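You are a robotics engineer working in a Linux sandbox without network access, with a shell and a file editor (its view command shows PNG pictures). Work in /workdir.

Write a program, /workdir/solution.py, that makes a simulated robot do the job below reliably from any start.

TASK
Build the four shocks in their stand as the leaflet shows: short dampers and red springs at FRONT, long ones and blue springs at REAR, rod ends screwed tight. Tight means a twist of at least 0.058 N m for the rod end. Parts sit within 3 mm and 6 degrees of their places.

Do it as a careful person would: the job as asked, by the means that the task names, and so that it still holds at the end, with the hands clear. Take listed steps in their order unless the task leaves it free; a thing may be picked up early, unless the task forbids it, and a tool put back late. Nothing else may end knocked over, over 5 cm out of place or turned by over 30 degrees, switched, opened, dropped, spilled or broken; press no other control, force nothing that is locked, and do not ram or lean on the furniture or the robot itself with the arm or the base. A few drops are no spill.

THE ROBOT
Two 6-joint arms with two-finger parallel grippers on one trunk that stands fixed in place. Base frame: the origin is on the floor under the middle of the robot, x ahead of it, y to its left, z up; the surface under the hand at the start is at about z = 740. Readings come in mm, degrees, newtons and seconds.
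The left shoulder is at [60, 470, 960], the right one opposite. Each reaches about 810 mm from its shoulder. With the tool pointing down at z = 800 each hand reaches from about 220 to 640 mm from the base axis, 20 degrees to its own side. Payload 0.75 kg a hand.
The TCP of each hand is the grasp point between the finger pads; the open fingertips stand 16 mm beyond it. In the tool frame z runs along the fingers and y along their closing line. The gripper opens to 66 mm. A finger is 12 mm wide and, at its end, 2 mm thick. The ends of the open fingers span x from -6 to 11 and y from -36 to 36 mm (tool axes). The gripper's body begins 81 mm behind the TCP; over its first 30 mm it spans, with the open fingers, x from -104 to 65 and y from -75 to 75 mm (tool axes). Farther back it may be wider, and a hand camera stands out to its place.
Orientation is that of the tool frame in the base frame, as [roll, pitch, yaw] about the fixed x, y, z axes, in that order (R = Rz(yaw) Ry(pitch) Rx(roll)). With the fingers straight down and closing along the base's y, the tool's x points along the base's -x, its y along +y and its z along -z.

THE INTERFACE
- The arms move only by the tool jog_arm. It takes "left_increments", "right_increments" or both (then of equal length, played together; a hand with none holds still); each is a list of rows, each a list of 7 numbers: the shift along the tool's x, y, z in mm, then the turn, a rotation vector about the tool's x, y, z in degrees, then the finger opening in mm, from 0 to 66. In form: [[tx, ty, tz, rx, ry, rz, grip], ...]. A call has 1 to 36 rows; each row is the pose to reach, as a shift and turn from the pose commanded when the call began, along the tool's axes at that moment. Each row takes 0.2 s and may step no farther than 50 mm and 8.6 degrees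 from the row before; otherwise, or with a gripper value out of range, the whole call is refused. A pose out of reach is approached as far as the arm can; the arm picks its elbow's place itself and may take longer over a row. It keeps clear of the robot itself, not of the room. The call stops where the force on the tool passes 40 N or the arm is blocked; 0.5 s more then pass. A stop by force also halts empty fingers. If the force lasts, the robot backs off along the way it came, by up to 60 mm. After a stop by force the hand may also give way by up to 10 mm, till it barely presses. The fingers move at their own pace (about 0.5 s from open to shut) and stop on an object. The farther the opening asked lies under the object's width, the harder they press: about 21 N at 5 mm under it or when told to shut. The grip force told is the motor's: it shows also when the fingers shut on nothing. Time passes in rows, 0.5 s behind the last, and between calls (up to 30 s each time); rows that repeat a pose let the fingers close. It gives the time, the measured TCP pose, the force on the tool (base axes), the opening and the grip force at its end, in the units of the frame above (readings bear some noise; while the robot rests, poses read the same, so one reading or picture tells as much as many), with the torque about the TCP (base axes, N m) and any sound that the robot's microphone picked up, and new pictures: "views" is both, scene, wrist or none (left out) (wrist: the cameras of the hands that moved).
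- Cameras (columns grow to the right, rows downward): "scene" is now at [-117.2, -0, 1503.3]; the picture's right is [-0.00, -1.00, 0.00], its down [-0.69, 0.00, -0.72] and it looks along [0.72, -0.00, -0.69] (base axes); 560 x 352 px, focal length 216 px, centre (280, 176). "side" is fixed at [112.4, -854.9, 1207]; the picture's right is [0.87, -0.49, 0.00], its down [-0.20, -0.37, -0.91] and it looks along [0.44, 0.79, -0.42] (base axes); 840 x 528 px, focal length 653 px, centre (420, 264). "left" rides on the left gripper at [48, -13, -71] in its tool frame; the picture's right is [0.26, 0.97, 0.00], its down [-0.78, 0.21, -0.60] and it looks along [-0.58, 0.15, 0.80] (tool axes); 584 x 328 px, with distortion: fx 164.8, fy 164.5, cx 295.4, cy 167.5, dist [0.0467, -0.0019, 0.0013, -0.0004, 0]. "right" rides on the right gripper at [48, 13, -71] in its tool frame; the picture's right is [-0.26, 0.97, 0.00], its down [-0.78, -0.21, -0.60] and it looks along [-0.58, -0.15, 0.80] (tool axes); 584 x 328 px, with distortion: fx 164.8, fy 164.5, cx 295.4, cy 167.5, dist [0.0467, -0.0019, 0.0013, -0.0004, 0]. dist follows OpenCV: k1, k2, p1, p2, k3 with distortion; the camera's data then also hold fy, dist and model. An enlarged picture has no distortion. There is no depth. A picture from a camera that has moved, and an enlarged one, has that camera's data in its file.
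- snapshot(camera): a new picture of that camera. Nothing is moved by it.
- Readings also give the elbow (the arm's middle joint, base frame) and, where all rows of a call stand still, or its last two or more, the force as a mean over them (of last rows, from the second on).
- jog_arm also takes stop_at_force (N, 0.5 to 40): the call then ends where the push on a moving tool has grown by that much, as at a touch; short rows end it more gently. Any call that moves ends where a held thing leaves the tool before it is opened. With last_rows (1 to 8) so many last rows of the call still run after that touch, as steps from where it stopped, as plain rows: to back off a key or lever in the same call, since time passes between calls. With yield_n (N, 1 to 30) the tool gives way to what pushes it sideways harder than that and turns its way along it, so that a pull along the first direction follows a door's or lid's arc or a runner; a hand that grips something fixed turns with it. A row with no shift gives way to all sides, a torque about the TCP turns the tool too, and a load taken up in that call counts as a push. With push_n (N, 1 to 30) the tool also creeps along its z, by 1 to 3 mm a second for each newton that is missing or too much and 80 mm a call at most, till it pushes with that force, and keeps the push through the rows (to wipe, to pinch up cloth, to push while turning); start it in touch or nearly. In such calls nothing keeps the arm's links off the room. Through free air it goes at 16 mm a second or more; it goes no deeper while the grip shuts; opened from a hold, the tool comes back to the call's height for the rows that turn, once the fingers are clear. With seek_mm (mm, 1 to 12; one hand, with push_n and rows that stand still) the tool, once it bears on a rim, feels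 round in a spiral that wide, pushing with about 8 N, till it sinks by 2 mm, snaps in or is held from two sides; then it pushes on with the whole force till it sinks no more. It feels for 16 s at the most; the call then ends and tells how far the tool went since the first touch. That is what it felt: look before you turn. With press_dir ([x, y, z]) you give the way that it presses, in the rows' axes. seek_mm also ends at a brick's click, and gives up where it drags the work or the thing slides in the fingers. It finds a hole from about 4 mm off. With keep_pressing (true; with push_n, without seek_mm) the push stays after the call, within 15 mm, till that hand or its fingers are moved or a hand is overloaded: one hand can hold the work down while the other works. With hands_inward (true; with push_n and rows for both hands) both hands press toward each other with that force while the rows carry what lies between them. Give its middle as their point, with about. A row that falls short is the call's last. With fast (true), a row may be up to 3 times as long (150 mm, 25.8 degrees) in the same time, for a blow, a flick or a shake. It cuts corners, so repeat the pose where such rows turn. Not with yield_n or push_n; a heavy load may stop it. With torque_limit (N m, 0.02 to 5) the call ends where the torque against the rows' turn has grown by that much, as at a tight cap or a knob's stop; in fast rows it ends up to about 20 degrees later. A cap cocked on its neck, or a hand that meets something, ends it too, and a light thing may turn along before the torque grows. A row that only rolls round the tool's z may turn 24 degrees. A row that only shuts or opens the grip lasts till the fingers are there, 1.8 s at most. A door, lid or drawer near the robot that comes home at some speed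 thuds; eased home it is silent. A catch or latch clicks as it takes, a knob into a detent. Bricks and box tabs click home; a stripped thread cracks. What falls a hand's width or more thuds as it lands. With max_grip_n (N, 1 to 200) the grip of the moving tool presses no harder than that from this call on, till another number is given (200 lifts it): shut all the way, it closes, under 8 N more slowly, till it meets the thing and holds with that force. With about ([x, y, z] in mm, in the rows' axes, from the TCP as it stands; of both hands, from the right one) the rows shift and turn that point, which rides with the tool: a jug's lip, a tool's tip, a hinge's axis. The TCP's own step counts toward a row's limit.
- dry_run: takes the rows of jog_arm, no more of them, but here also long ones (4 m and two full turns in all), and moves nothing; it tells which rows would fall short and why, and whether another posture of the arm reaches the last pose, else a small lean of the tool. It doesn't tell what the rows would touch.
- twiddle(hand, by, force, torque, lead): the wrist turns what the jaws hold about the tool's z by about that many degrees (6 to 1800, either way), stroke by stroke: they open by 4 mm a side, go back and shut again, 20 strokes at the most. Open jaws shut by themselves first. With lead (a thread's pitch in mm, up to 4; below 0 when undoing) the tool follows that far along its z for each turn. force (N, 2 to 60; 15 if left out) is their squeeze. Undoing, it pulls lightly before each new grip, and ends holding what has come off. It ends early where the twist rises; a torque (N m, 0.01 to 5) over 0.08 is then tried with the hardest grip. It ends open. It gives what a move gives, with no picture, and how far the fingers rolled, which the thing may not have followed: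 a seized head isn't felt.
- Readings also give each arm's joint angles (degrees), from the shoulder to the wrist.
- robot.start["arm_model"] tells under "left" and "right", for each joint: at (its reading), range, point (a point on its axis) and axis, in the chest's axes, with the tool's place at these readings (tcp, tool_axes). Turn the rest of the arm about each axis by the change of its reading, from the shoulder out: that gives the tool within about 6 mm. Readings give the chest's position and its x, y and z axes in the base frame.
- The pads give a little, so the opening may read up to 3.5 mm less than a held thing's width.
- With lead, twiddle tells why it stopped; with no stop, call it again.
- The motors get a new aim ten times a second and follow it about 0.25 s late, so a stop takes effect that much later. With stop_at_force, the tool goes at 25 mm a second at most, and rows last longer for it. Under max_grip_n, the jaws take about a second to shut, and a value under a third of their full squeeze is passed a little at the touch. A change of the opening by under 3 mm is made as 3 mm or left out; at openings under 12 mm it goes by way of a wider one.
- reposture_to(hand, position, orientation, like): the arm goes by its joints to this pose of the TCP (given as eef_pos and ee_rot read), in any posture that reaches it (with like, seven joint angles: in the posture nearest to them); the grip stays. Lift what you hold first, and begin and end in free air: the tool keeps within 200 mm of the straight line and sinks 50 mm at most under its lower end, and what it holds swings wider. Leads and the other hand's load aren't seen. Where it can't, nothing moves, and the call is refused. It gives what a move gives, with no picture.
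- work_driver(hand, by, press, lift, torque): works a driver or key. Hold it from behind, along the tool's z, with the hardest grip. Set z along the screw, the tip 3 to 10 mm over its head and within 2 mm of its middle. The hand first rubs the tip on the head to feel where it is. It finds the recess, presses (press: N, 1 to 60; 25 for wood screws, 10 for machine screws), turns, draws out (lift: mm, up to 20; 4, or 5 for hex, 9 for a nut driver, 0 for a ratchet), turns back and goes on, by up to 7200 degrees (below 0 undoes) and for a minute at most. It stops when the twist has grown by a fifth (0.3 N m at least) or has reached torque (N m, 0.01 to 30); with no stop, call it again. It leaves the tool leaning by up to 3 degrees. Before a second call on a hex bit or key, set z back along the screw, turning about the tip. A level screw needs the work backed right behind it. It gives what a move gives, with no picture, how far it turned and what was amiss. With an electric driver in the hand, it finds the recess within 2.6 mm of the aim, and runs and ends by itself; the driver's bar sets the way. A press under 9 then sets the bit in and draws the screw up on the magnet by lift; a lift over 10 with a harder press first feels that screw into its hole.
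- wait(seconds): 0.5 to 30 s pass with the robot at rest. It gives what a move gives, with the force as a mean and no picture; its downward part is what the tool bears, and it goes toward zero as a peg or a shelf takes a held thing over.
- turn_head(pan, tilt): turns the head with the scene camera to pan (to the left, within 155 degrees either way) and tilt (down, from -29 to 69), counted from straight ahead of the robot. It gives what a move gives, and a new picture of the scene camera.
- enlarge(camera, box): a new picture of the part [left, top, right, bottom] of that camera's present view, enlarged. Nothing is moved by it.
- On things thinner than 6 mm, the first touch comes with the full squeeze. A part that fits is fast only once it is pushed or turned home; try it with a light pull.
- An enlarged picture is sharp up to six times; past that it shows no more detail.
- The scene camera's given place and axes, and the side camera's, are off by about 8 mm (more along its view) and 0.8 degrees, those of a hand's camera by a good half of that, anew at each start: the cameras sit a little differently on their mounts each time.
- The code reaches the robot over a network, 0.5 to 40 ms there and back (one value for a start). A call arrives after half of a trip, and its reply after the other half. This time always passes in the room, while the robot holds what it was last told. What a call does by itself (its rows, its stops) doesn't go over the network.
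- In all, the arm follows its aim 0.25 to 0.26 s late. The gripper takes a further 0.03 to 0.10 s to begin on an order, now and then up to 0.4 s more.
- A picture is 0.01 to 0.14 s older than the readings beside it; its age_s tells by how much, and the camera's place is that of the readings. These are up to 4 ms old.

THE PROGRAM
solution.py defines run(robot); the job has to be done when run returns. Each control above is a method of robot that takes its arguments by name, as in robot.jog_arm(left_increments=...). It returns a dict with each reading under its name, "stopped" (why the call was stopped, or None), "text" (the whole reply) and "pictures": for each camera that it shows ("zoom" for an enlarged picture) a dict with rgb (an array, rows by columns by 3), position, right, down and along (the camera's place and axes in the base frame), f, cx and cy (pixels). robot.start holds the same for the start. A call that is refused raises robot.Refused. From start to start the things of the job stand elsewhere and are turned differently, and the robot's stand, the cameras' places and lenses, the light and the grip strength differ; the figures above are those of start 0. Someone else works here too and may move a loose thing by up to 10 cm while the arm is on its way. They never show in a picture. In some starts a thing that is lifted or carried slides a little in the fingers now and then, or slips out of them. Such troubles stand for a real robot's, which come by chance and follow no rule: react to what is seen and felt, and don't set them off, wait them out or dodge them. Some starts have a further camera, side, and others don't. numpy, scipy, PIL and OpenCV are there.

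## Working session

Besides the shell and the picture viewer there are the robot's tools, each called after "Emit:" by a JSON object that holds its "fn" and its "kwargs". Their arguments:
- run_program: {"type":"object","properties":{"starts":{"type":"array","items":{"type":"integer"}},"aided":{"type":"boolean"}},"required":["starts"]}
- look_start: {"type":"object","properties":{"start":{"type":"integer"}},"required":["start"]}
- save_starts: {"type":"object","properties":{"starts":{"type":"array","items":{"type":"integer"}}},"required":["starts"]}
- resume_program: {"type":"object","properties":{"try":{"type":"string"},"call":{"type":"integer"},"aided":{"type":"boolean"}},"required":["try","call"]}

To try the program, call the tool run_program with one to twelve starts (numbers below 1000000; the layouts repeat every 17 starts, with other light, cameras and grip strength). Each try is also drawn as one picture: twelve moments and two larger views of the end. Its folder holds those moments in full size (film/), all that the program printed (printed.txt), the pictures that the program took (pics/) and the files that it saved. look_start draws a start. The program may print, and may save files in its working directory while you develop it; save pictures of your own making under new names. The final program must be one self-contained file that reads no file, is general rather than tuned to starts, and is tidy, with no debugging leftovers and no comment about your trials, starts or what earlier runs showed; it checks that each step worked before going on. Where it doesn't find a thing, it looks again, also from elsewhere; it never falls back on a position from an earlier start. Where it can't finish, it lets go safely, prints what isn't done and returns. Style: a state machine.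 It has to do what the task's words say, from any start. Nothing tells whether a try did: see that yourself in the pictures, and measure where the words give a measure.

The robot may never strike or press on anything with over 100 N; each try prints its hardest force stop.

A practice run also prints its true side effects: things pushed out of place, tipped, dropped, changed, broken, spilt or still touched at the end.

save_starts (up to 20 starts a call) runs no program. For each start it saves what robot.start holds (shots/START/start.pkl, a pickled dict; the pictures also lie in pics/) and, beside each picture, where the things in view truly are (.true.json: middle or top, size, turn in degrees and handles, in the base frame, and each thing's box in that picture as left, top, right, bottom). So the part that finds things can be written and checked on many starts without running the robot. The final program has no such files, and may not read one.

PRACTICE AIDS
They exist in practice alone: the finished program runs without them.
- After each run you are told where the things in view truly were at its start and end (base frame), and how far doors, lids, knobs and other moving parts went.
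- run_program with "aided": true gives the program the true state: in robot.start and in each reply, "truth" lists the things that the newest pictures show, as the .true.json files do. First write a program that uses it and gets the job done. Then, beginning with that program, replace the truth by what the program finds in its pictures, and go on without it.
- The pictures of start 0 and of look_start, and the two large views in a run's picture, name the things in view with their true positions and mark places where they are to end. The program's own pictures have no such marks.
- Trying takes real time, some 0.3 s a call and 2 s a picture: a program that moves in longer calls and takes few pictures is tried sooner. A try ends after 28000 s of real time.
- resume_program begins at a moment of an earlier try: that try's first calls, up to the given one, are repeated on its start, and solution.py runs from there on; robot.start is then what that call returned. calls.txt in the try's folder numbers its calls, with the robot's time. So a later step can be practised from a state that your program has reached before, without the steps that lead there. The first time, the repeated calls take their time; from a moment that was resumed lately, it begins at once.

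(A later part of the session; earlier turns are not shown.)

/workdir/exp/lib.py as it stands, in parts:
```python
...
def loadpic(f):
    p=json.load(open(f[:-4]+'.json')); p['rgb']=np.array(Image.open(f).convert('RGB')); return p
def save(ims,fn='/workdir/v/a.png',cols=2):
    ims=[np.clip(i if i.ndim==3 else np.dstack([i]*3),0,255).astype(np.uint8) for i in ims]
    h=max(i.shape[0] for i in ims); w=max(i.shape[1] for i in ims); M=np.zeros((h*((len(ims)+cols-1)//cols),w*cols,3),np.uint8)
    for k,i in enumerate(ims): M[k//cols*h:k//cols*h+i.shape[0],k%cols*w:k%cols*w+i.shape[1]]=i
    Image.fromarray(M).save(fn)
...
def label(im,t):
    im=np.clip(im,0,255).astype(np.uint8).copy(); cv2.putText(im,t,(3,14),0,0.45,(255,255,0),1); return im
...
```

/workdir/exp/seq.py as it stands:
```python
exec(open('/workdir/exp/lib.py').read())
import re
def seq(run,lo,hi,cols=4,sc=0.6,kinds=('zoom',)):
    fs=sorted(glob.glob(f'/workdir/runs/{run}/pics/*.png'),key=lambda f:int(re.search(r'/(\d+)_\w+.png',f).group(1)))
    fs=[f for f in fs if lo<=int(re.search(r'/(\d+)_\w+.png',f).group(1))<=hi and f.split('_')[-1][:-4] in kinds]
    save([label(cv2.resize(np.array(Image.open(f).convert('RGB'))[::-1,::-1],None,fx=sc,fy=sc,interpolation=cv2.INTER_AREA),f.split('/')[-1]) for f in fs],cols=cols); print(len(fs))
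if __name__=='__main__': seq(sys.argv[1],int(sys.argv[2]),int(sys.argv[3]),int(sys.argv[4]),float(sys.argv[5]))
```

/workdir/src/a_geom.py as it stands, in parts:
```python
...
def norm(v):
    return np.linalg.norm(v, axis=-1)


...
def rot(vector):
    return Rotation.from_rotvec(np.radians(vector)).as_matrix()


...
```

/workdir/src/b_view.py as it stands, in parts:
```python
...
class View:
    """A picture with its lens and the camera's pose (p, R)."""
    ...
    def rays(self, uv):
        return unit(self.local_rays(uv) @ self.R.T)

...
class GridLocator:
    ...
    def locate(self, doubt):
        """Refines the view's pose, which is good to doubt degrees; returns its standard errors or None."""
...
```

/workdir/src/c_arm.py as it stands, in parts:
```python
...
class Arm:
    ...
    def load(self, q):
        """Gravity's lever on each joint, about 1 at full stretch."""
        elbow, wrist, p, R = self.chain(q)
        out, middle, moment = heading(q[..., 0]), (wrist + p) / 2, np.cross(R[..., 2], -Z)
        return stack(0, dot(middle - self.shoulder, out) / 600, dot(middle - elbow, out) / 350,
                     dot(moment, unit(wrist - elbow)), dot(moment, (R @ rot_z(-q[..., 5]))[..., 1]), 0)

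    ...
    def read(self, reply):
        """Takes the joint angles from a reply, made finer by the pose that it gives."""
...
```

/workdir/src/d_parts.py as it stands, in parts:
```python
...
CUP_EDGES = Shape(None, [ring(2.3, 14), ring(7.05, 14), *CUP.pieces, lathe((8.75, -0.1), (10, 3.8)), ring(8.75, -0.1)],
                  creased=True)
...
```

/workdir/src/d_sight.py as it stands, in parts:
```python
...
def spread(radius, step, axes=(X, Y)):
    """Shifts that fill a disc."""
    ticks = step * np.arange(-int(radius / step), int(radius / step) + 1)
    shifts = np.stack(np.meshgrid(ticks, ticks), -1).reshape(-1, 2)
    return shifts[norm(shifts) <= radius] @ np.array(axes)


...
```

Emit:
{"fn": "run_program", "kwargs": {"starts": [182,183,184,185,186,198]}}

```text
start 182: the program ran to its end; ended at 3496 s after 2969 calls; force stops 0; side effects: none; picture: runs/094_start182/film.png
truly, at the start (base frame, mm): short damper middle [568.0, 147.0, 801.0], turned -97.0 degrees; red spring middle [466.0, 200.0, 769.0], turned 94.0 degrees; spring cup middle [369.0, -395.0, 747.0], turned -72.0 degrees; short damper middle [564.0, 243.0, 801.0], turned -90.0 degrees; red spring middle [567.0, 418.0, 769.0], turned 130.0 degrees; spring cup middle [399.0, 3.0, 747.0], turned -110.0 degrees; long damper middle [566.0, 195.0, 809.0], turned -83.0 degrees; blue spring middle [348.0, 76.0, 777.0], turned 47.0 degrees; spring cup middle [498.0, -188.0, 747.0], turned 66.0 degrees; long damper middle [569.0, 100.0, 809.0], turned -76.0 degrees; blue spring middle [514.0, 329.0, 777.0], turned 152.0 degrees; spring cup middle [417.0, -321.0, 747.0], turned -69.0 degrees; rod end middle [586.0, -163.0, 745.0], turned -162.0 degrees; rod end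 middle [593.0, -242.0, 766.0], turned -94.0 degrees; rod end middle [575.0, -294.0, 759.0], turned -6.0 degrees; rod end middle [562.0, -367.0, 745.0], turned 19.0 degrees
truly, at the end (base frame, mm): short damper middle [505.0, 84.0, 805.0], turned -91.0 degrees; red spring middle [505.0, 26.0, 814.0], turned -144.0 degrees; spring cup middle [505.0, 30.0, 846.0], turned 158.0 degrees; short damper middle [505.0, 28.0, 805.0], turned -90.0 degrees; red spring middle [505.0, 84.0, 814.0], turned 130.0 degrees; spring cup middle [505.0, 84.0, 846.0], turned -82.0 degrees; long damper middle [505.0, -84.0, 813.0], turned -91.0 degrees; blue spring middle [504.0, -84.0, 822.0], turned 47.0 degrees; spring cup middle [505.0, -85.0, 862.0], turned 44.0 degrees; long damper middle [505.0, -28.0, 813.0], turned -90.0 degrees; blue spring middle [505.0, -28.0, 822.0], turned -99.0 degrees; spring cup middle [505.0, -28.0, 862.0], turned -165.0 degrees; rod end middle [505.0, -28.0, 881.0], turned 61.0 degrees; rod end middle [505.0, -84.0, 881.0], turned 150.0 degrees; rod end middle [505.0, 28.0, 866.0], turned -40.0 degrees; rod end middle [505.0, 84.0, 865.0], turned 162.0 degrees

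start 183: the program ran to its end; ended at 3269 s after 2765 calls; force stops 0; side effects: none; picture: runs/094_start183/film.png
truly, at the start (base frame, mm): short damper middle [618.0, 170.0, 801.0], turned -90.0 degrees; red spring middle [460.0, 184.0, 769.0], turned -67.0 degrees; spring cup middle [595.0, -106.0, 747.0], turned -141.0 degrees; short damper middle [602.0, 265.0, 801.0], turned -83.0 degrees; red spring middle [503.0, 386.0, 769.0], turned -2.0 degrees; spring cup middle [613.0, -50.0, 747.0], turned 101.0 degrees; long damper middle [610.0, 217.0, 809.0], turned -76.0 degrees; blue spring middle [400.0, 124.0, 777.0], turned 80.0 degrees; spring cup middle [371.0, -222.0, 747.0], turned 12.0 degrees; long damper middle [626.0, 123.0, 809.0], turned -69.0 degrees; blue spring middle [380.0, 322.0, 777.0], turned 102.0 degrees; spring cup middle [645.0, -302.0, 747.0], turned 177.0 degrees; rod end middle [527.0, -253.0, 766.0], turned -110.0 degrees; rod end middle [521.0, -295.0, 766.0], turned -100.0 degrees; rod end middle [472.0, -347.0, 747.0], turned 51.0 degrees; rod end middle [510.0, -378.0, 766.0], turned -80.0 degrees
truly, at the end (base frame, mm): short damper middle [505.0, 84.0, 805.0], turned -91.0 degrees; red spring middle [505.0, 84.0, 814.0], turned 4.0 degrees; spring cup middle [505.0, 29.0, 846.0], turned 177.0 degrees; short damper middle [505.0, 28.0, 805.0], turned -90.0 degrees; red spring middle [505.0, 29.0, 814.0], turned 117.0 degrees; spring cup middle [505.0, -84.0, 862.0], turned 56.0 degrees; long damper middle [505.0, -84.0, 813.0], turned -94.0 degrees; blue spring middle [505.0, -28.0, 822.0], turned 29.0 degrees; spring cup middle [505.0, 84.0, 846.0], turned -150.0 degrees; long damper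 middle [505.0, -28.0, 813.0], turned -93.0 degrees; blue spring middle [505.0, -84.0, 822.0], turned 172.0 degrees; spring cup middle [505.0, -28.0, 862.0], turned -156.0 degrees; rod end middle [505.0, -84.0, 881.0], turned -146.0 degrees; rod end middle [505.0, -28.0, 881.0], turned -166.0 degrees; rod end middle [505.0, 28.0, 865.0], turned 122.0 degrees; rod end middle [505.0, 84.0, 865.0], turned -31.0 degrees

start 184: the program ran to its end; ended at 3447 s after 2977 calls; force stops 0; side effects: none; picture: runs/094_start184/film.png
truly, at the start (base frame, mm): short damper middle [606.0, 223.0, 801.0], turned -102.0 degrees; red spring middle [405.0, 235.0, 769.0], turned -50.0 degrees; spring cup middle [441.0, -3.0, 747.0], turned 111.0 degrees; short damper middle [611.0, 319.0, 801.0], turned -95.0 degrees; red spring middle [541.0, 408.0, 769.0], turned -47.0 degrees; spring cup middle [368.0, 30.0, 747.0], turned 40.0 degrees; long damper middle [609.0, 271.0, 809.0], turned -88.0 degrees; blue spring middle [528.0, 207.0, 777.0], turned 27.0 degrees; spring cup middle [614.0, -119.0, 747.0], turned -18.0 degrees; long damper middle [603.0, 175.0, 809.0], turned -81.0 degrees; blue spring middle [349.0, 176.0, 777.0], turned 84.0 degrees; spring cup middle [405.0, -244.0, 747.0], turned -101.0 degrees; rod end middle [535.0, -191.0, 766.0], turned -118.0 degrees; rod end middle [536.0, -237.0, 759.0], turned -170.0 degrees; rod end middle [512.0, -272.0, 766.0], turned -98.0 degrees; rod end middle [591.0, -396.0, 745.0], turned 81.0 degrees
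truly, at the end (base frame, mm): short damper middle [505.0, 28.0, 805.0], turned -92.0 degrees; red spring middle [505.0, 29.0, 814.0], turned 116.0 degrees; spring cup middle [505.0, -84.0, 862.0], turned 92.0 degrees; short damper middle [505.0, 84.0, 805.0], turned -93.0 degrees; red spring middle [505.0, 84.0, 814.0], turned -72.0 degrees; spring cup middle [505.0, 84.0, 846.0], turned 62.0 degrees; long damper middle [505.0, -28.0, 813.0], turned -93.0 degrees; blue spring middle [505.0, -84.0, 822.0], turned 90.0 degrees; spring cup middle [505.0, -28.0, 862.0], turned -46.0 degrees; long damper middle [505.0, -84.0, 813.0], turned -93.0 degrees; blue spring middle [505.0, -28.0, 822.0], turned -14.0 degrees; spring cup middle [505.0, 28.0, 846.0], turned 56.0 degrees; rod end middle [505.0, 84.0, 865.0], turned -31.0 degrees; rod end middle [505.0, -28.0, 881.0], turned 25.0 degrees; rod end middle [505.0, -84.0, 881.0], turned -112.0 degrees; rod end middle [505.0, 28.0, 865.0], turned -12.0 degrees

start 185: the program ran to its end; ended at 3266 s after 2792 calls; force stops 0; side effects: none; picture: runs/094_start185/film.png
truly, at the start (base frame, mm): short damper middle [569.0, 220.0, 801.0], turned -111.0 degrees; red spring middle [445.0, 241.0, 769.0], turned -101.0 degrees; spring cup middle [574.0, -54.0, 747.0], turned 89.0 degrees; short damper middle [589.0, 314.0, 801.0], turned -104.0 degrees; red spring middle [480.0, 347.0, 769.0], turned -9.0 degrees; spring cup middle [435.0, -255.0, 747.0], turned -145.0 degrees; long damper middle [579.0, 267.0, 809.0], turned -97.0 degrees; blue spring middle [348.0, 80.0, 777.0], turned 37.0 degrees; spring cup middle [481.0, -306.0, 747.0], turned -163.0 degrees; long damper middle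 [558.0, 173.0, 809.0], turned -90.0 degrees; blue spring middle [409.0, 158.0, 777.0], turned 114.0 degrees; spring cup middle [363.0, -373.0, 747.0], turned -34.0 degrees; rod end middle [570.0, -168.0, 745.0], turned 71.0 degrees; rod end middle [588.0, -321.0, 766.0], turned -94.0 degrees; rod end middle [587.0, -363.0, 766.0], turned -84.0 degrees; rod end middle [586.0, -405.0, 766.0], turned -74.0 degrees
truly, at the end (base frame, mm): short damper middle [505.0, 34.0, 805.0], turned -90.0 degrees; red spring middle [505.0, 35.0, 814.0], turned -7.0 degrees; spring cup middle [505.0, -78.0, 862.0], turned 81.0 degrees; short damper middle [505.0, -22.0, 805.0], turned -90.0 degrees; red spring middle [505.0, -21.0, 814.0], turned 115.0 degrees; spring cup middle [505.0, -22.0, 846.0], turned -38.0 degrees; long damper middle [505.0, -78.0, 813.0], turned -92.0 degrees; blue spring middle [505.0, -78.0, 822.0], turned -6.0 degrees; spring cup middle [505.0, -135.0, 862.0], turned -95.0 degrees; long damper middle [505.0, -134.0, 813.0], turned -92.0 degrees; blue spring middle [505.0, -134.0, 822.0], turned 180.0 degrees; spring cup middle [505.0, 34.0, 846.0], turned 174.0 degrees; rod end middle [505.0, 34.0, 865.0], turned 89.0 degrees; rod end middle [505.0, -78.0, 881.0], turned -116.0 degrees; rod end middle [505.0, -22.0, 865.0], turned -108.0 degrees; rod end middle [505.0, -134.0, 881.0], turned -165.0 degrees
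Trouble in start_thread: the rod end has not taken to the thread.

start 186: the program ran to its end; ended at 3288 s after 2839 calls; force stops 0; side effects: none; picture: runs/094_start186/film.png
truly, at the start (base frame, mm): short damper middle [563.0, 230.0, 801.0], turned -110.0 degrees; red spring middle [383.0, 235.0, 769.0], turned -79.0 degrees; spring cup middle [459.0, -351.0, 747.0], turned -62.0 degrees; short damper middle [582.0, 325.0, 801.0], turned -103.0 degrees; red spring middle [500.0, 396.0, 769.0], turned -14.0 degrees; spring cup middle [535.0, -193.0, 747.0], turned -132.0 degrees; long damper middle [572.0, 277.0, 809.0], turned -96.0 degrees; blue spring middle [377.0, 136.0, 777.0], turned 45.0 degrees; spring cup middle [406.0, 7.0, 747.0], turned 88.0 degrees; long damper middle [553.0, 183.0, 809.0], turned -89.0 degrees; blue spring middle [417.0, 189.0, 777.0], turned 112.0 degrees; spring cup middle [710.0, -220.0, 747.0], turned -35.0 degrees; rod end middle [588.0, -82.0, 745.0], turned 66.0 degrees; rod end middle [570.0, -293.0, 766.0], turned -81.0 degrees; rod end middle [578.0, -334.0, 766.0], turned -71.0 degrees; rod end middle [602.0, -371.0, 759.0], turned 120.0 degrees
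truly, at the end (base frame, mm): short damper middle [505.0, 84.0, 805.0], turned -91.0 degrees; red spring middle [505.0, 29.0, 814.0], turned 118.0 degrees; spring cup middle [505.0, 84.0, 846.0], turned -163.0 degrees; short damper middle [505.0, 28.0, 805.0], turned -90.0 degrees; red spring middle [505.0, 84.0, 814.0], turned -70.0 degrees; spring cup middle [505.0, -28.0, 862.0], turned -159.0 degrees; long damper middle [505.0, -28.0, 813.0], turned -91.0 degrees; blue spring middle [504.0, -28.0, 822.0], turned -23.0 degrees; spring cup middle [505.0, -84.0, 862.0], turned 75.0 degrees; long damper middle [505.0, -84.0, 813.0], turned -92.0 degrees; blue spring middle [504.0, -84.0, 822.0], turned 168.0 degrees; spring cup middle [505.0, 29.0, 846.0], turned 54.0 degrees; rod end middle [505.0, 84.0, 865.0], turned 152.0 degrees; rod end middle [505.0, -84.0, 881.0], turned -116.0 degrees; rod end middle [505.0, -28.0, 881.0], turned -89.0 degrees; rod end middle [505.0, 28.0, 865.0], turned -46.0 degrees

start 198: the program ran to its end; ended at 3331 s after 2807 calls; force stops 0; side effects: none; picture: runs/094_start198/film.png
truly, at the start (base frame, mm): short damper middle [614.0, 229.0, 801.0], turned -116.0 degrees; red spring middle [397.0, 123.0, 769.0], turned -67.0 degrees; spring cup middle [607.0, -5.0, 747.0], turned 79.0 degrees; short damper middle [642.0, 321.0, 801.0], turned -109.0 degrees; red spring middle [456.0, 287.0, 769.0], turned -18.0 degrees; spring cup middle [552.0, -263.0, 747.0], turned 71.0 degrees; long damper middle [628.0, 275.0, 809.0], turned -102.0 degrees; blue spring middle [362.0, 68.0, 777.0], turned 1.0 degrees; spring cup middle [581.0, -151.0, 747.0], turned -105.0 degrees; long damper middle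 [599.0, 183.0, 809.0], turned -95.0 degrees; blue spring middle [432.0, 200.0, 777.0], turned 113.0 degrees; spring cup middle [355.0, -157.0, 747.0], turned -175.0 degrees; rod end middle [561.0, -216.0, 745.0], turned 158.0 degrees; rod end middle [459.0, -272.0, 766.0], turned -81.0 degrees; rod end middle [467.0, -314.0, 766.0], turned -71.0 degrees; rod end middle [475.0, -355.0, 766.0], turned -61.0 degrees
truly, at the end (base frame, mm): short damper middle [505.0, -22.0, 805.0], turned -92.0 degrees; red spring middle [505.0, 34.0, 814.0], turned -25.0 degrees; spring cup middle [505.0, 34.0, 846.0], turned -173.0 degrees; short damper middle [505.0, 34.0, 805.0], turned -94.0 degrees; red spring middle [505.0, -23.0, 814.0], turned 117.0 degrees; spring cup middle [505.0, -134.0, 862.0], turned 77.0 degrees; long damper middle [505.0, -78.0, 813.0], turned -93.0 degrees; blue spring middle [505.0, -78.0, 822.0], turned -35.0 degrees; spring cup middle [505.0, -22.0, 846.0], turned 178.0 degrees; long damper middle [505.0, -134.0, 813.0], turned -93.0 degrees; blue spring middle [504.0, -134.0, 822.0], turned 59.0 degrees; spring cup middle [505.0, -78.0, 862.0], turned 117.0 degrees; rod end middle [505.0, -22.0, 865.0], turned 64.0 degrees; rod end middle [505.0, -134.0, 881.0], turned -112.0 degrees; rod end middle [505.0, 34.0, 865.0], turned 14.0 degrees; rod end middle [505.0, -78.0, 881.0], turned 83.0 degrees
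```

```bash
cd /workdir; ls runs/094_start182/pics | grep zoom.png | sort -n | tail -14 | tr '\n' ' '; ls runs/094_start182/film
```

```text
2529_zoom.png 2533_zoom.png 2547_zoom.png 2549_zoom.png 2552_zoom.png 2554_zoom.png 2575_zoom.png 2577_zoom.png 2585_zoom.png 2600_zoom.png 2602_zoom.png 2619_zoom.png 3040_zoom.png 3042_zoom.png 00_0s.png
01_79s.png
02_157s.png
03_318s.png
04_612s.png
05_938s.png
06_1160s.png
07_1584s.png
08_2166s.png
09_2801s.png
10_3107s.png
11_3496s.png
```

View /workdir/runs/094_start182/film.png

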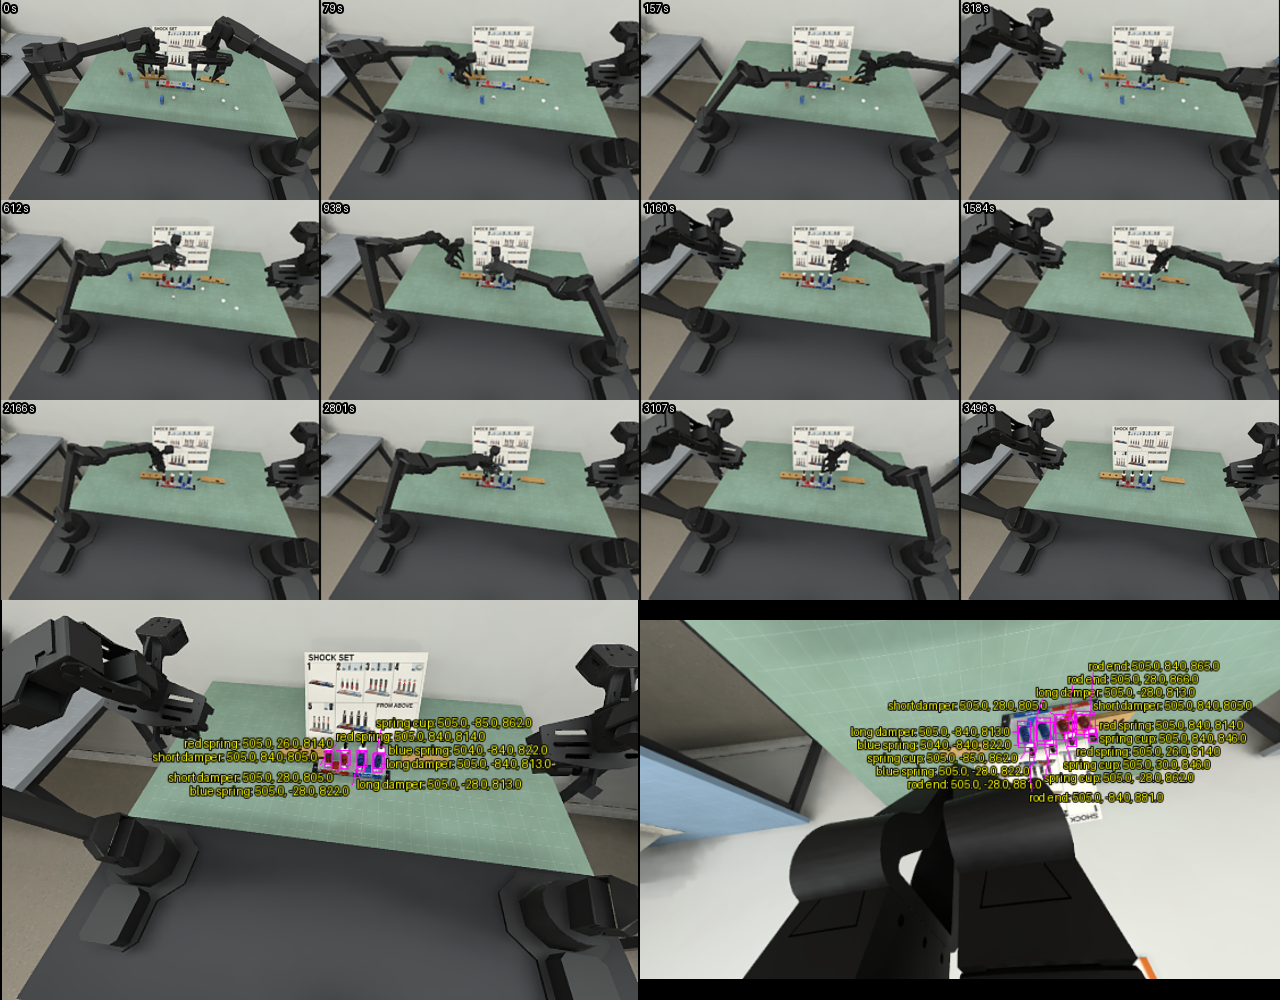

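```bash
cd /workdir; for d in runs/089_* runs/090_* runs/091_* runs/094_*; do echo $d $(date -u -r $d/solution.py +%H:%M) first $(date -u -r $d/pics/000_left.png +%H:%M) last $(date -u -r $d/film.png +%H:%M); done; date -u -r keep/final090.py +%H:%M;  date -u -r keep/final091.py +%H:%M; ls runs/094_start182/pics | grep zoom.png | sort -n | awk -F_ '$1>1900 && $1<2560' | tr '\n' ' '; python3 exp/seq.py 094_start182 2380 2530 4 0.55
```

```text
runs/089_start160 10:56 first 00:00 last 00:00
runs/089_start161 10:55 first 00:00 last 00:00
runs/089_start162 10:56 first 00:00 last 00:00
runs/089_start163 10:55 first 00:00 last 00:00
runs/089_start164 10:56 first 00:00 last 00:00
runs/089_start165 10:56 first 00:00 last 00:00
runs/089_start166 10:55 first 00:00 last 00:00
runs/089_start167 10:55 first 00:00 last 00:00
runs/090_start165 11:52 first 00:00 last 00:00
runs/090_start167 11:52 first 00:00 last 00:00
runs/090_start168 11:52 first 00:00 last 00:00
runs/090_start169 11:52 first 00:00 last 00:00
runs/090_start170 11:52 first 00:00 last 00:00
runs/090_start171 11:52 first 00:00 last 00:00
runs/090_start172 11:52 first 00:00 last 00:00
runs/090_start173 11:52 first 00:00 last 00:00
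runs/090_start174 11:52 first 00:00 last 00:00
runs/090_start175 11:52 first 00:00 last 00:00
runs/090_start176 11:52 first 00:00 last 00:00
runs/090_start177 11:52 first 00:00 last 00:00
runs/091_start178 12:58 first 00:00 last 00:00
runs/091_start179 12:58 first 00:00 last 00:00
runs/091_start180 12:58 first 00:00 last 00:00
runs/091_start181 12:58 first 00:00 last 00:00
runs/094_start182 13:46 first 00:00 last 00:00
runs/094_start183 13:45 first 00:00 last 00:00
runs/094_start184 13:46 first 00:00 last 00:00
runs/094_start185 13:46 first 00:00 last 00:00
runs/094_start186 13:46 first 00:00 last 00:00
runs/094_start198 13:46 first 00:00 last 00:00
11:51
12:58
1937_zoom.png 1939_zoom.png 1947_zoom.png 1963_zoom.png 1965_zoom.png 1968_zoom.png 1970_zoom.png 1992_zoom.png 1994_zoom.png 2002_zoom.png 2015_zoom.png 2017_zoom.png 2039_zoom.png 2460_zoom.png 2462_zoom.png 2470_zoom.png 2499_zoom.png 2500_zoom.png 2501_zoom.png 2502_zoom.png 2503_zoom.png 2504_zoom.png 2505_zoom.png 2506_zoom.png 2507_zoom.png 2508_zoom.png 2509_zoom.png 2510_zoom.png 2511_zoom.png 2512_zoom.png 2513_zoom.png 2515_zoom.png 2516_zoom.png 2517_zoom.png 2518_zoom.png 2519_zoom.png 2520_zoom.png 2521_zoom.png 2522_zoom.png 2523_zoom.png 2524_zoom.png 2525_zoom.png 2526_zoom.png 2527_zoom.png 2528_zoom.png 2529_zoom.png 2533_zoom.png 2547_zoom.png 2549_zoom.png 2552_zoom.png 2554_zoom.png 33
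```

View /workdir/v/a.png

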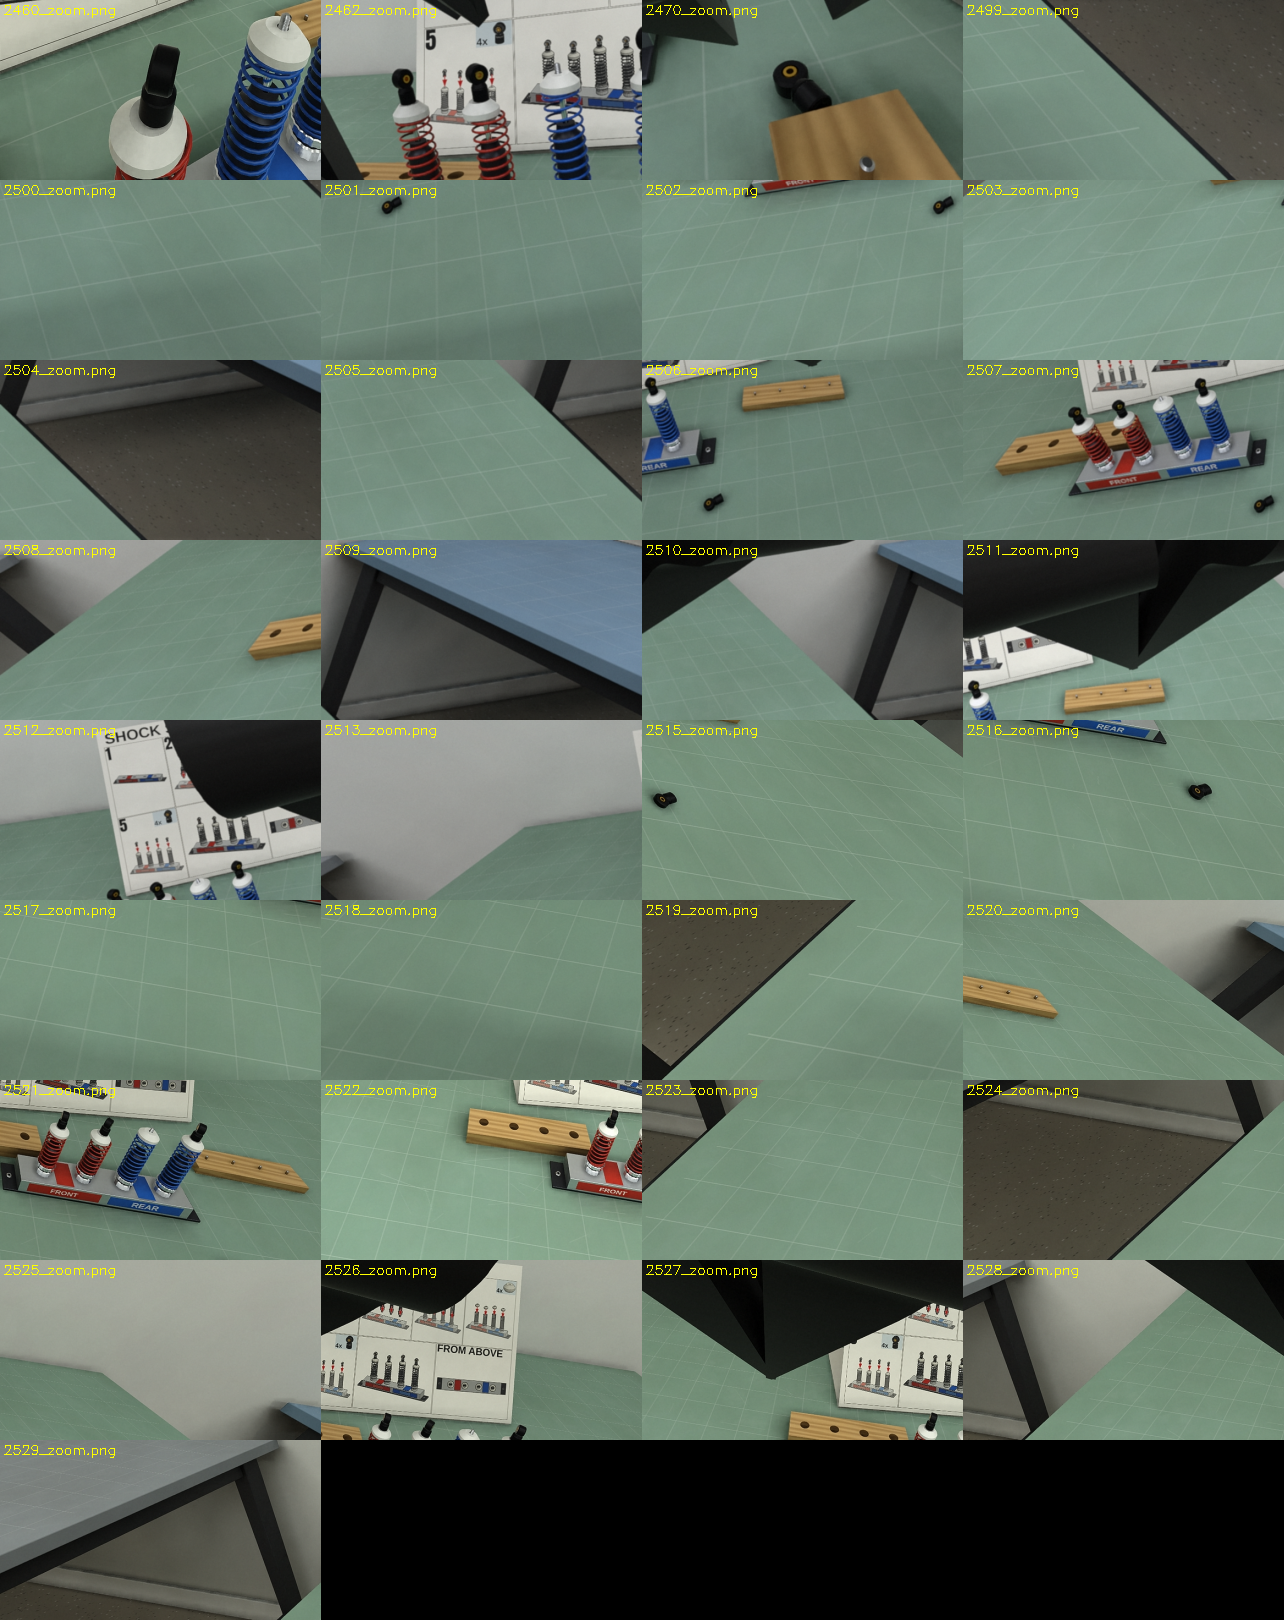

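```bash
cd /workdir; cat > exp/m182.py <<'E'
exec(open('/workdir/exp/lib.py').read())
d='/workdir/runs/094_start182/pics/'
ims=[]
for n in ('2460','2462','2575','2577','3040','3042'):
    ims.append(label(np.array(Image.open(d+n+'_zoom.png').convert('RGB'))[::-1,::-1],n))
save(ims,cols=2)
print({k:v for k,v in json.load(open(d+'2462_zoom.json')).items()})
E
python3 exp/m182.py; sed -n 1,152p src/d_sight.py | grep -nE "^def |\"\"\"" ; grep -n "class View" -A42 src/b_view.py; grep -n "def zoom" -A16 src/c_arm.py
```

```text
{'position': [193.2, -121.2, 955.2], 'right': [-0.3697, 0.9159, 0.1564], 'down': [0.3182, -0.0335, 0.9475], 'along': [0.873, 0.4, -0.279], 'f': 981.2, 'cx': 179.4, 'cy': 145.8, 'age_s': 0.025}
3:def evidence(view, shape, point):
4:    """Where the picture has the shape's colour; a spring's coils are closed into one patch."""
18:def outline(view, shape, p, R, spacing=0.8):
19:    """Points of the shape (in its own frame) that make its outline in the view, and the outward normals."""
41:def match(views, shape, p, R, shifts=np.zeros((1, 3))):
42:    """For each shift of the pose: how far the shape's colour, or any contrast, ends at its outline (1 at best)."""
63:def spread(radius, step, axes=(X, Y)):
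64:    """Shifts that fill a disc."""
70:def search(views, shape, poses, shifts):
71:    """The best of these poses under the best of these shifts, as (score, p, R)."""
80:def edges(view, shape, p, R, reach):
81:    """The outline's points in view, their normals, and where along these the picture has the shape's edge."""
107:def fit(views, shapes, p, R, doubt, pivot=None, frame=np.eye(3), start=None, reaches=(2.5, 1.5, 0.8, 0.5)):
108:    """Refines a pose by the shapes' edges in the views; returns it and the share of the outline that fits.
111:    """
144:def locate(views, shape, poses, shifts, doubt, pivot, yaws=(0.0,)):
145:    """Searches round each pose and fits the likeliest finds, turning them round that height of their axis.
148:    """
21:class View:
22-    """A picture with its lens and the camera's pose (p, R)."""
23-
24-    def __init__(self, picture, mat=None):
25-        self.rgb = picture["rgb"].astype(np.float32)
26-        self.size = np.array(self.rgb.shape[1::-1])
27-        self.focal = np.array([picture["f"], picture.get("fy", picture["f"])], float)
28-        self.centre = np.array([picture["cx"], picture["cy"]], float) - 0.5
29-        self.dist = picture.get("dist")
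30-        axes = np.array([picture["right"], picture["down"], picture["along"]], float).T
31-        self.R = Rotation.from_matrix(axes).as_matrix()
32-        self.p = np.array(picture["position"], float)
33-        self.mat = mat_colour(self.rgb) if mat is None else mat
34-        self.blocked = np.zeros(self.rgb.shape[:2], np.uint8)
35-        self.maps = {}
36-        self.demand = 0.62    # the share of an outline that has to be in view for a full match
37-
38-    def distort(self, xy):
39-        if self.dist is None:
40-            return xy
41-        k1, k2, p1, p2, k3 = self.dist
42-        x, y = xy[..., 0], xy[..., 1]
43-        r2 = np.minimum(x * x + y * y, 9.0)
44-        k = 1 + r2 * (k1 + r2 * (k2 + r2 * k3))
45-        return np.stack([x * k + 2 * p1 * x * y + p2 * (r2 + 2 * x * x),
46-                         y * k + p1 * (r2 + 2 * y * y) + 2 * p2 * x * y], -1)
47-
48-    def pixels(self, local):
49-        return self.distort(local[..., :2] / np.maximum(local[..., 2:], 1e-3)) * self.focal + self.centre
50-
51-    def project(self, points):
52-        return self.pixels((np.asarray(points, float) - self.p) @ self.R)
53-
54-    def local_rays(self, uv):
55-        seen = (np.asarray(uv, float) - self.centre) / self.focal
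56-        xy = seen
57-        for _ in range(0 if self.dist is None else 12):
58-            xy = xy + 0.75 * (seen - self.distort(xy))
59-        return np.concatenate([xy, np.ones_like(xy[..., :1])], -1)
60-
61-    def rays(self, uv):
62-        return unit(self.local_rays(uv) @ self.R.T)
63-
184:    def zoom(self, wide, points, margin=6.0, most=6.0):
185-        """An enlarged picture that holds these world points with a margin (mm) round them."""
186-        points = np.atleast_2d(points)
187-        wide.p, wide.R = self.camera()
188-        local = (points - wide.p) @ wide.R
189-        uv = wide.pixels(local)
190-        pad = margin * wide.focal[0] / max(local[:, 2].min(), 20.0)
191-        middle = (uv.min(0) + uv.max(0)) / 2
192-        half = wide.size / 2 * np.clip(((np.ptp(uv, axis=0) + 2 * pad) / wide.size).max(), 1 / most, 0.9)
193-        view = self.enlarged(wide, middle, half)
194-        view.demand = 0.25
195-        return view
196-
197-    def panorama(self, power=4.2):
198-        """The half of the wide view that the shut fingers leave free, stitched from enlarged pictures."""
199-        wide = self.placed(self.robot.snapshot(camera=self.side)["pictures"][self.side])
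200-        focal, half = power * wide.focal[0], wide.size / (2 * power)
```

View /workdir/v/a.png

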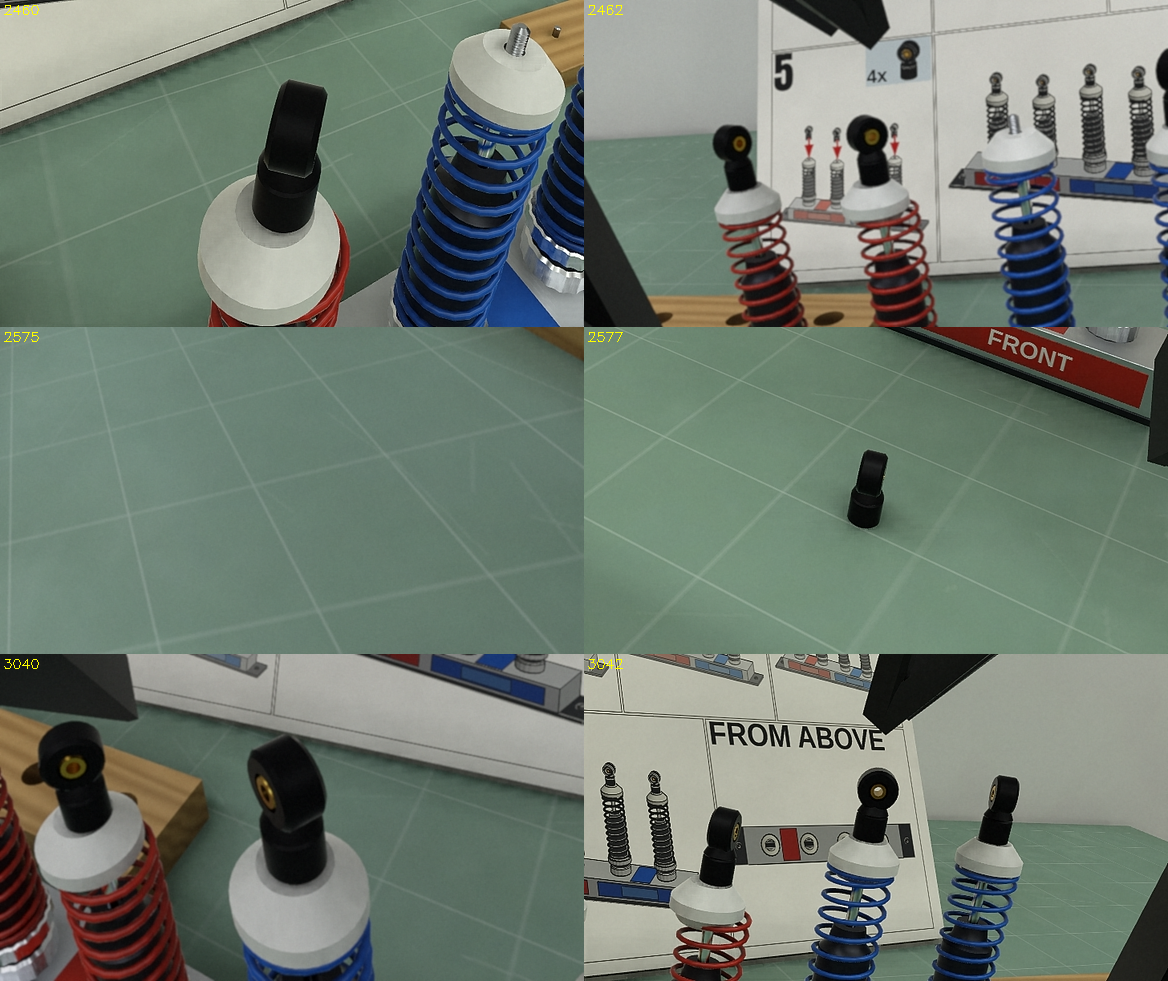

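```bash
cd /workdir; cat > exp/m183.py <<'E'
exec(open('/workdir/exp/lib.py').read())
d='/workdir/runs/094_start182/pics/'
ims=[]
for n in ('1937','1939','1992','1994','2015','2017','2039','2600','2602'):
    ims.append(label(np.array(Image.open(d+n+'_zoom.png').convert('RGB'))[::-1,::-1],n))
big=lambda n,x,y:label(cv2.resize(np.array(Image.open(d+n+'_zoom.png').convert('RGB'))[::-1,::-1][y:y+164,x:x+292],None,fx=2,fy=2,interpolation=cv2.INTER_CUBIC),n+' x2')
ims+= [big('3042',50,150),big('2462',110,100),big('2619',150,80)]
save(ims,cols=3)
for n in ('3042','2462','2460'):
    v=View(loadpic(d+n+'_zoom.png'),np.array([125,152,122.])); v.demand=.25
    # picture positions of the cups' middles (picture turned by 180 degrees)
    for name,(x,y),truth in {'3042':[('red2',(124,250),(505,30,846)),('blue3',(279,203),(505,-28,862)),('blue4',(404,202),(505,-85,862))],
        '2462':[('red1',(164,203),(505,84,846)),('red2',(293,200),(505,30,846)),('blue3',(434,150),(505,-28,862))],'2460':[('red2',(269,245),(505,30,846))]}[n]:
        uv=np.array([v.size[0]-1-x,v.size[1]-1-y]); mid=v.p+v.rays(uv)*norm(np.array(truth)-v.p)
        p,R,score,share=locate([v],CUP_EDGES,[(mid-7*t[:,2],t) for t in rot(spread(8.1,4.0))],spread(3,1.0,v.R.T[:2]),[3,3,3,8,8,.1],7)
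        print(n,name,'axis deg',np.degrees(R[:2,2]).round(1),'%.2f %.2f'%(score,share))
E
python3 exp/m183.py
```

```text
3042 red2 axis deg [ 0.3 -2.7] 0.60 0.85
3042 blue3 axis deg [-0.6 -0.3] 0.65 0.80
3042 blue4 axis deg [ 0.1 -0.7] 0.66 0.79
2462 red1 axis deg [-1.9 -1.6] 0.74 0.77
2462 red2 axis deg [-1.6 -2. ] 0.69 0.74
2462 blue3 axis deg [-3.1 -1.5] 0.66 0.77
2460 red2 axis deg [ 0.3 -1.7] 0.82 0.92
```

View /workdir/v/a.png

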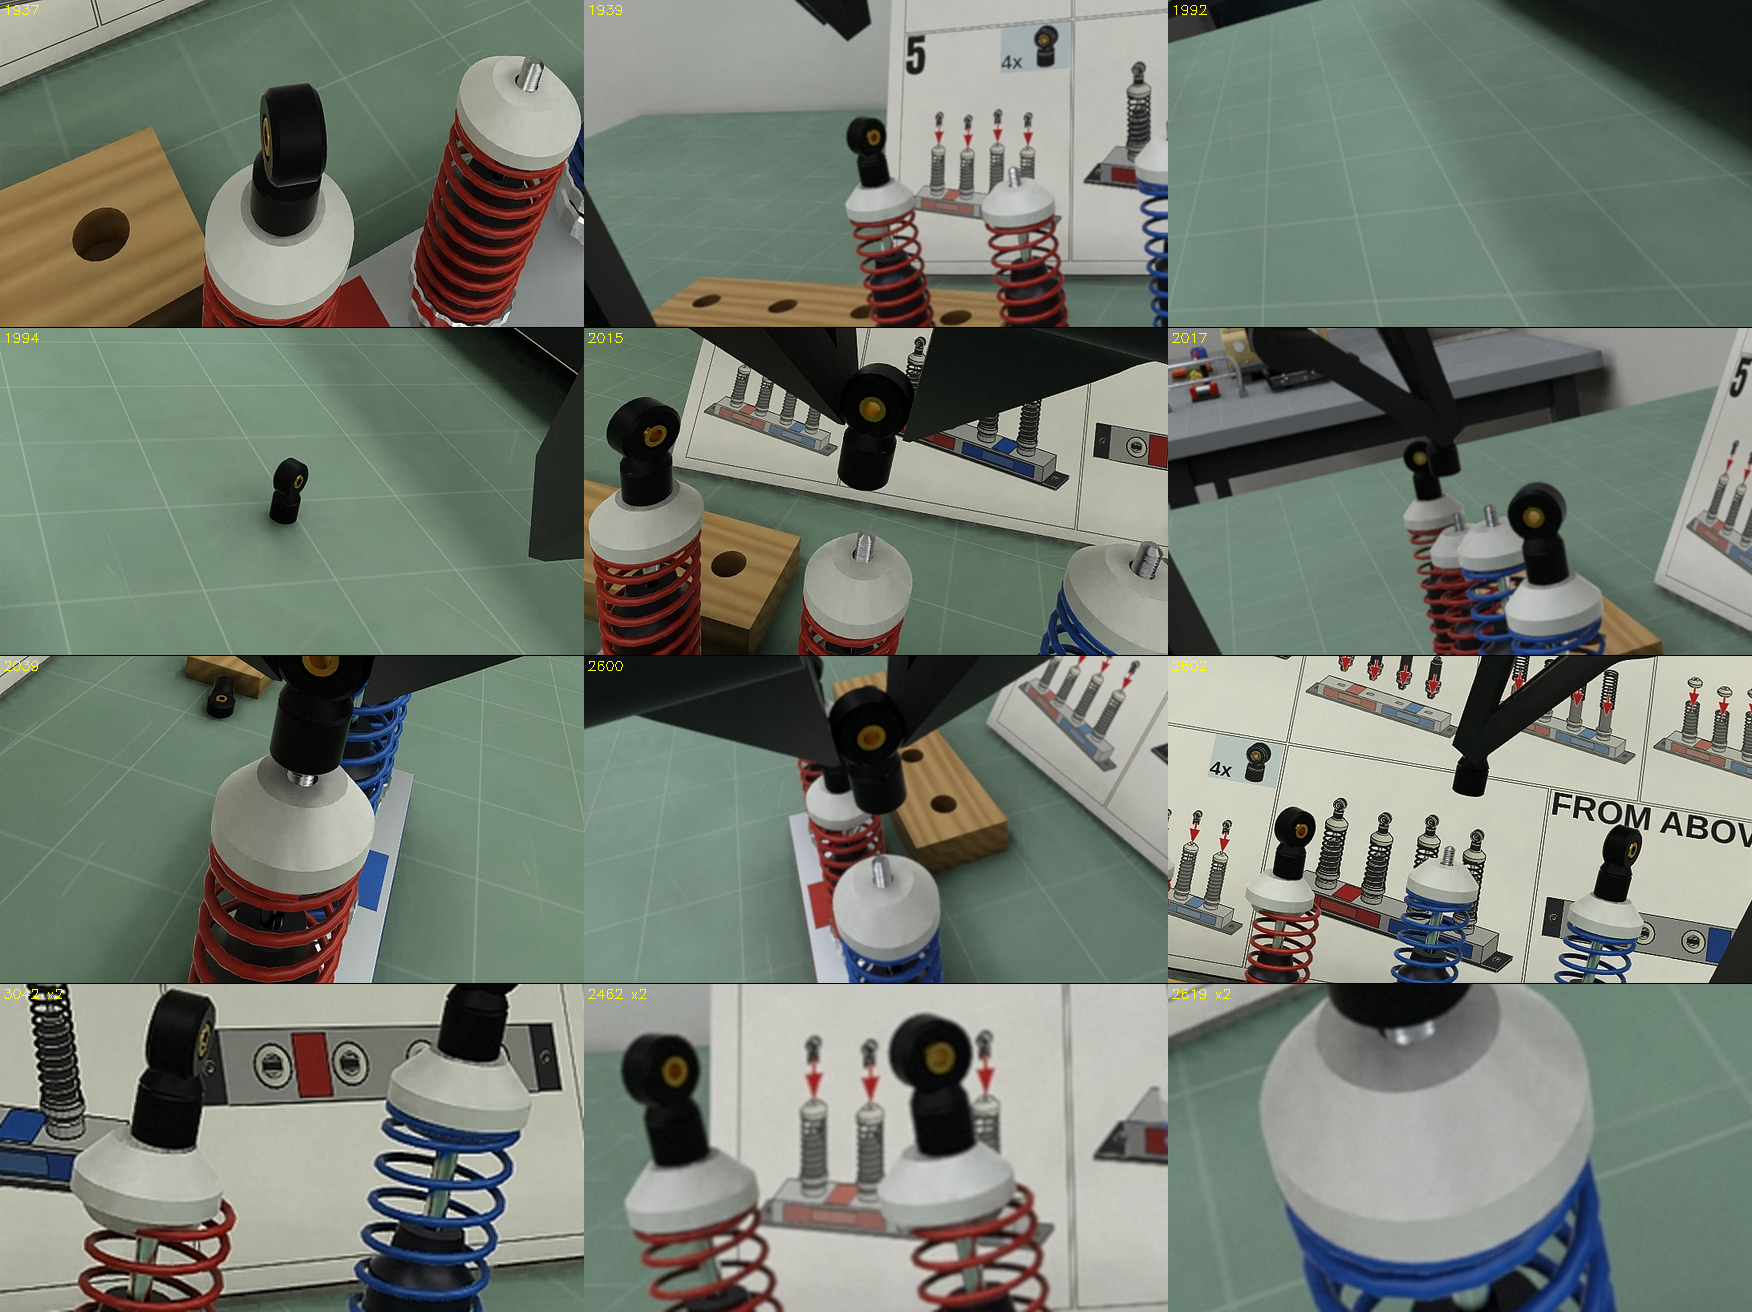

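```bash
cd /workdir; cmp solution.py runs/094_start198/solution.py && echo same; grep -nEi "open\(|pickle|truth|start[0-9]|trial|DEV|note\(" solution.py | head; head -14 solution.py; for s in 182 183 184 185 186 198; do echo "$s: $(cat runs/094_start$s/printed.txt)"; done
```

```text
same
"""Builds the four shocks in their stand: dampers, springs, cups and rod ends, in the leaflet's order.

The hand cameras find themselves over the mat's grid, which calibrates the soft arms, and find the parts by fitting
their outlines. A planner picks the hand and grasp for each part; the state machine in Job carries that out, checks
each step by picture, finger gap, depth or twist, and takes stock anew after any trouble.
"""
import copy
import itertools
from collections import namedtuple

import cv2
import numpy as np
from scipy import ndimage
from scipy.optimize import least_squares
182: 
183: 
184: 
185: Trouble in start_thread: the rod end has not taken to the thread.
186: 
198: 
```

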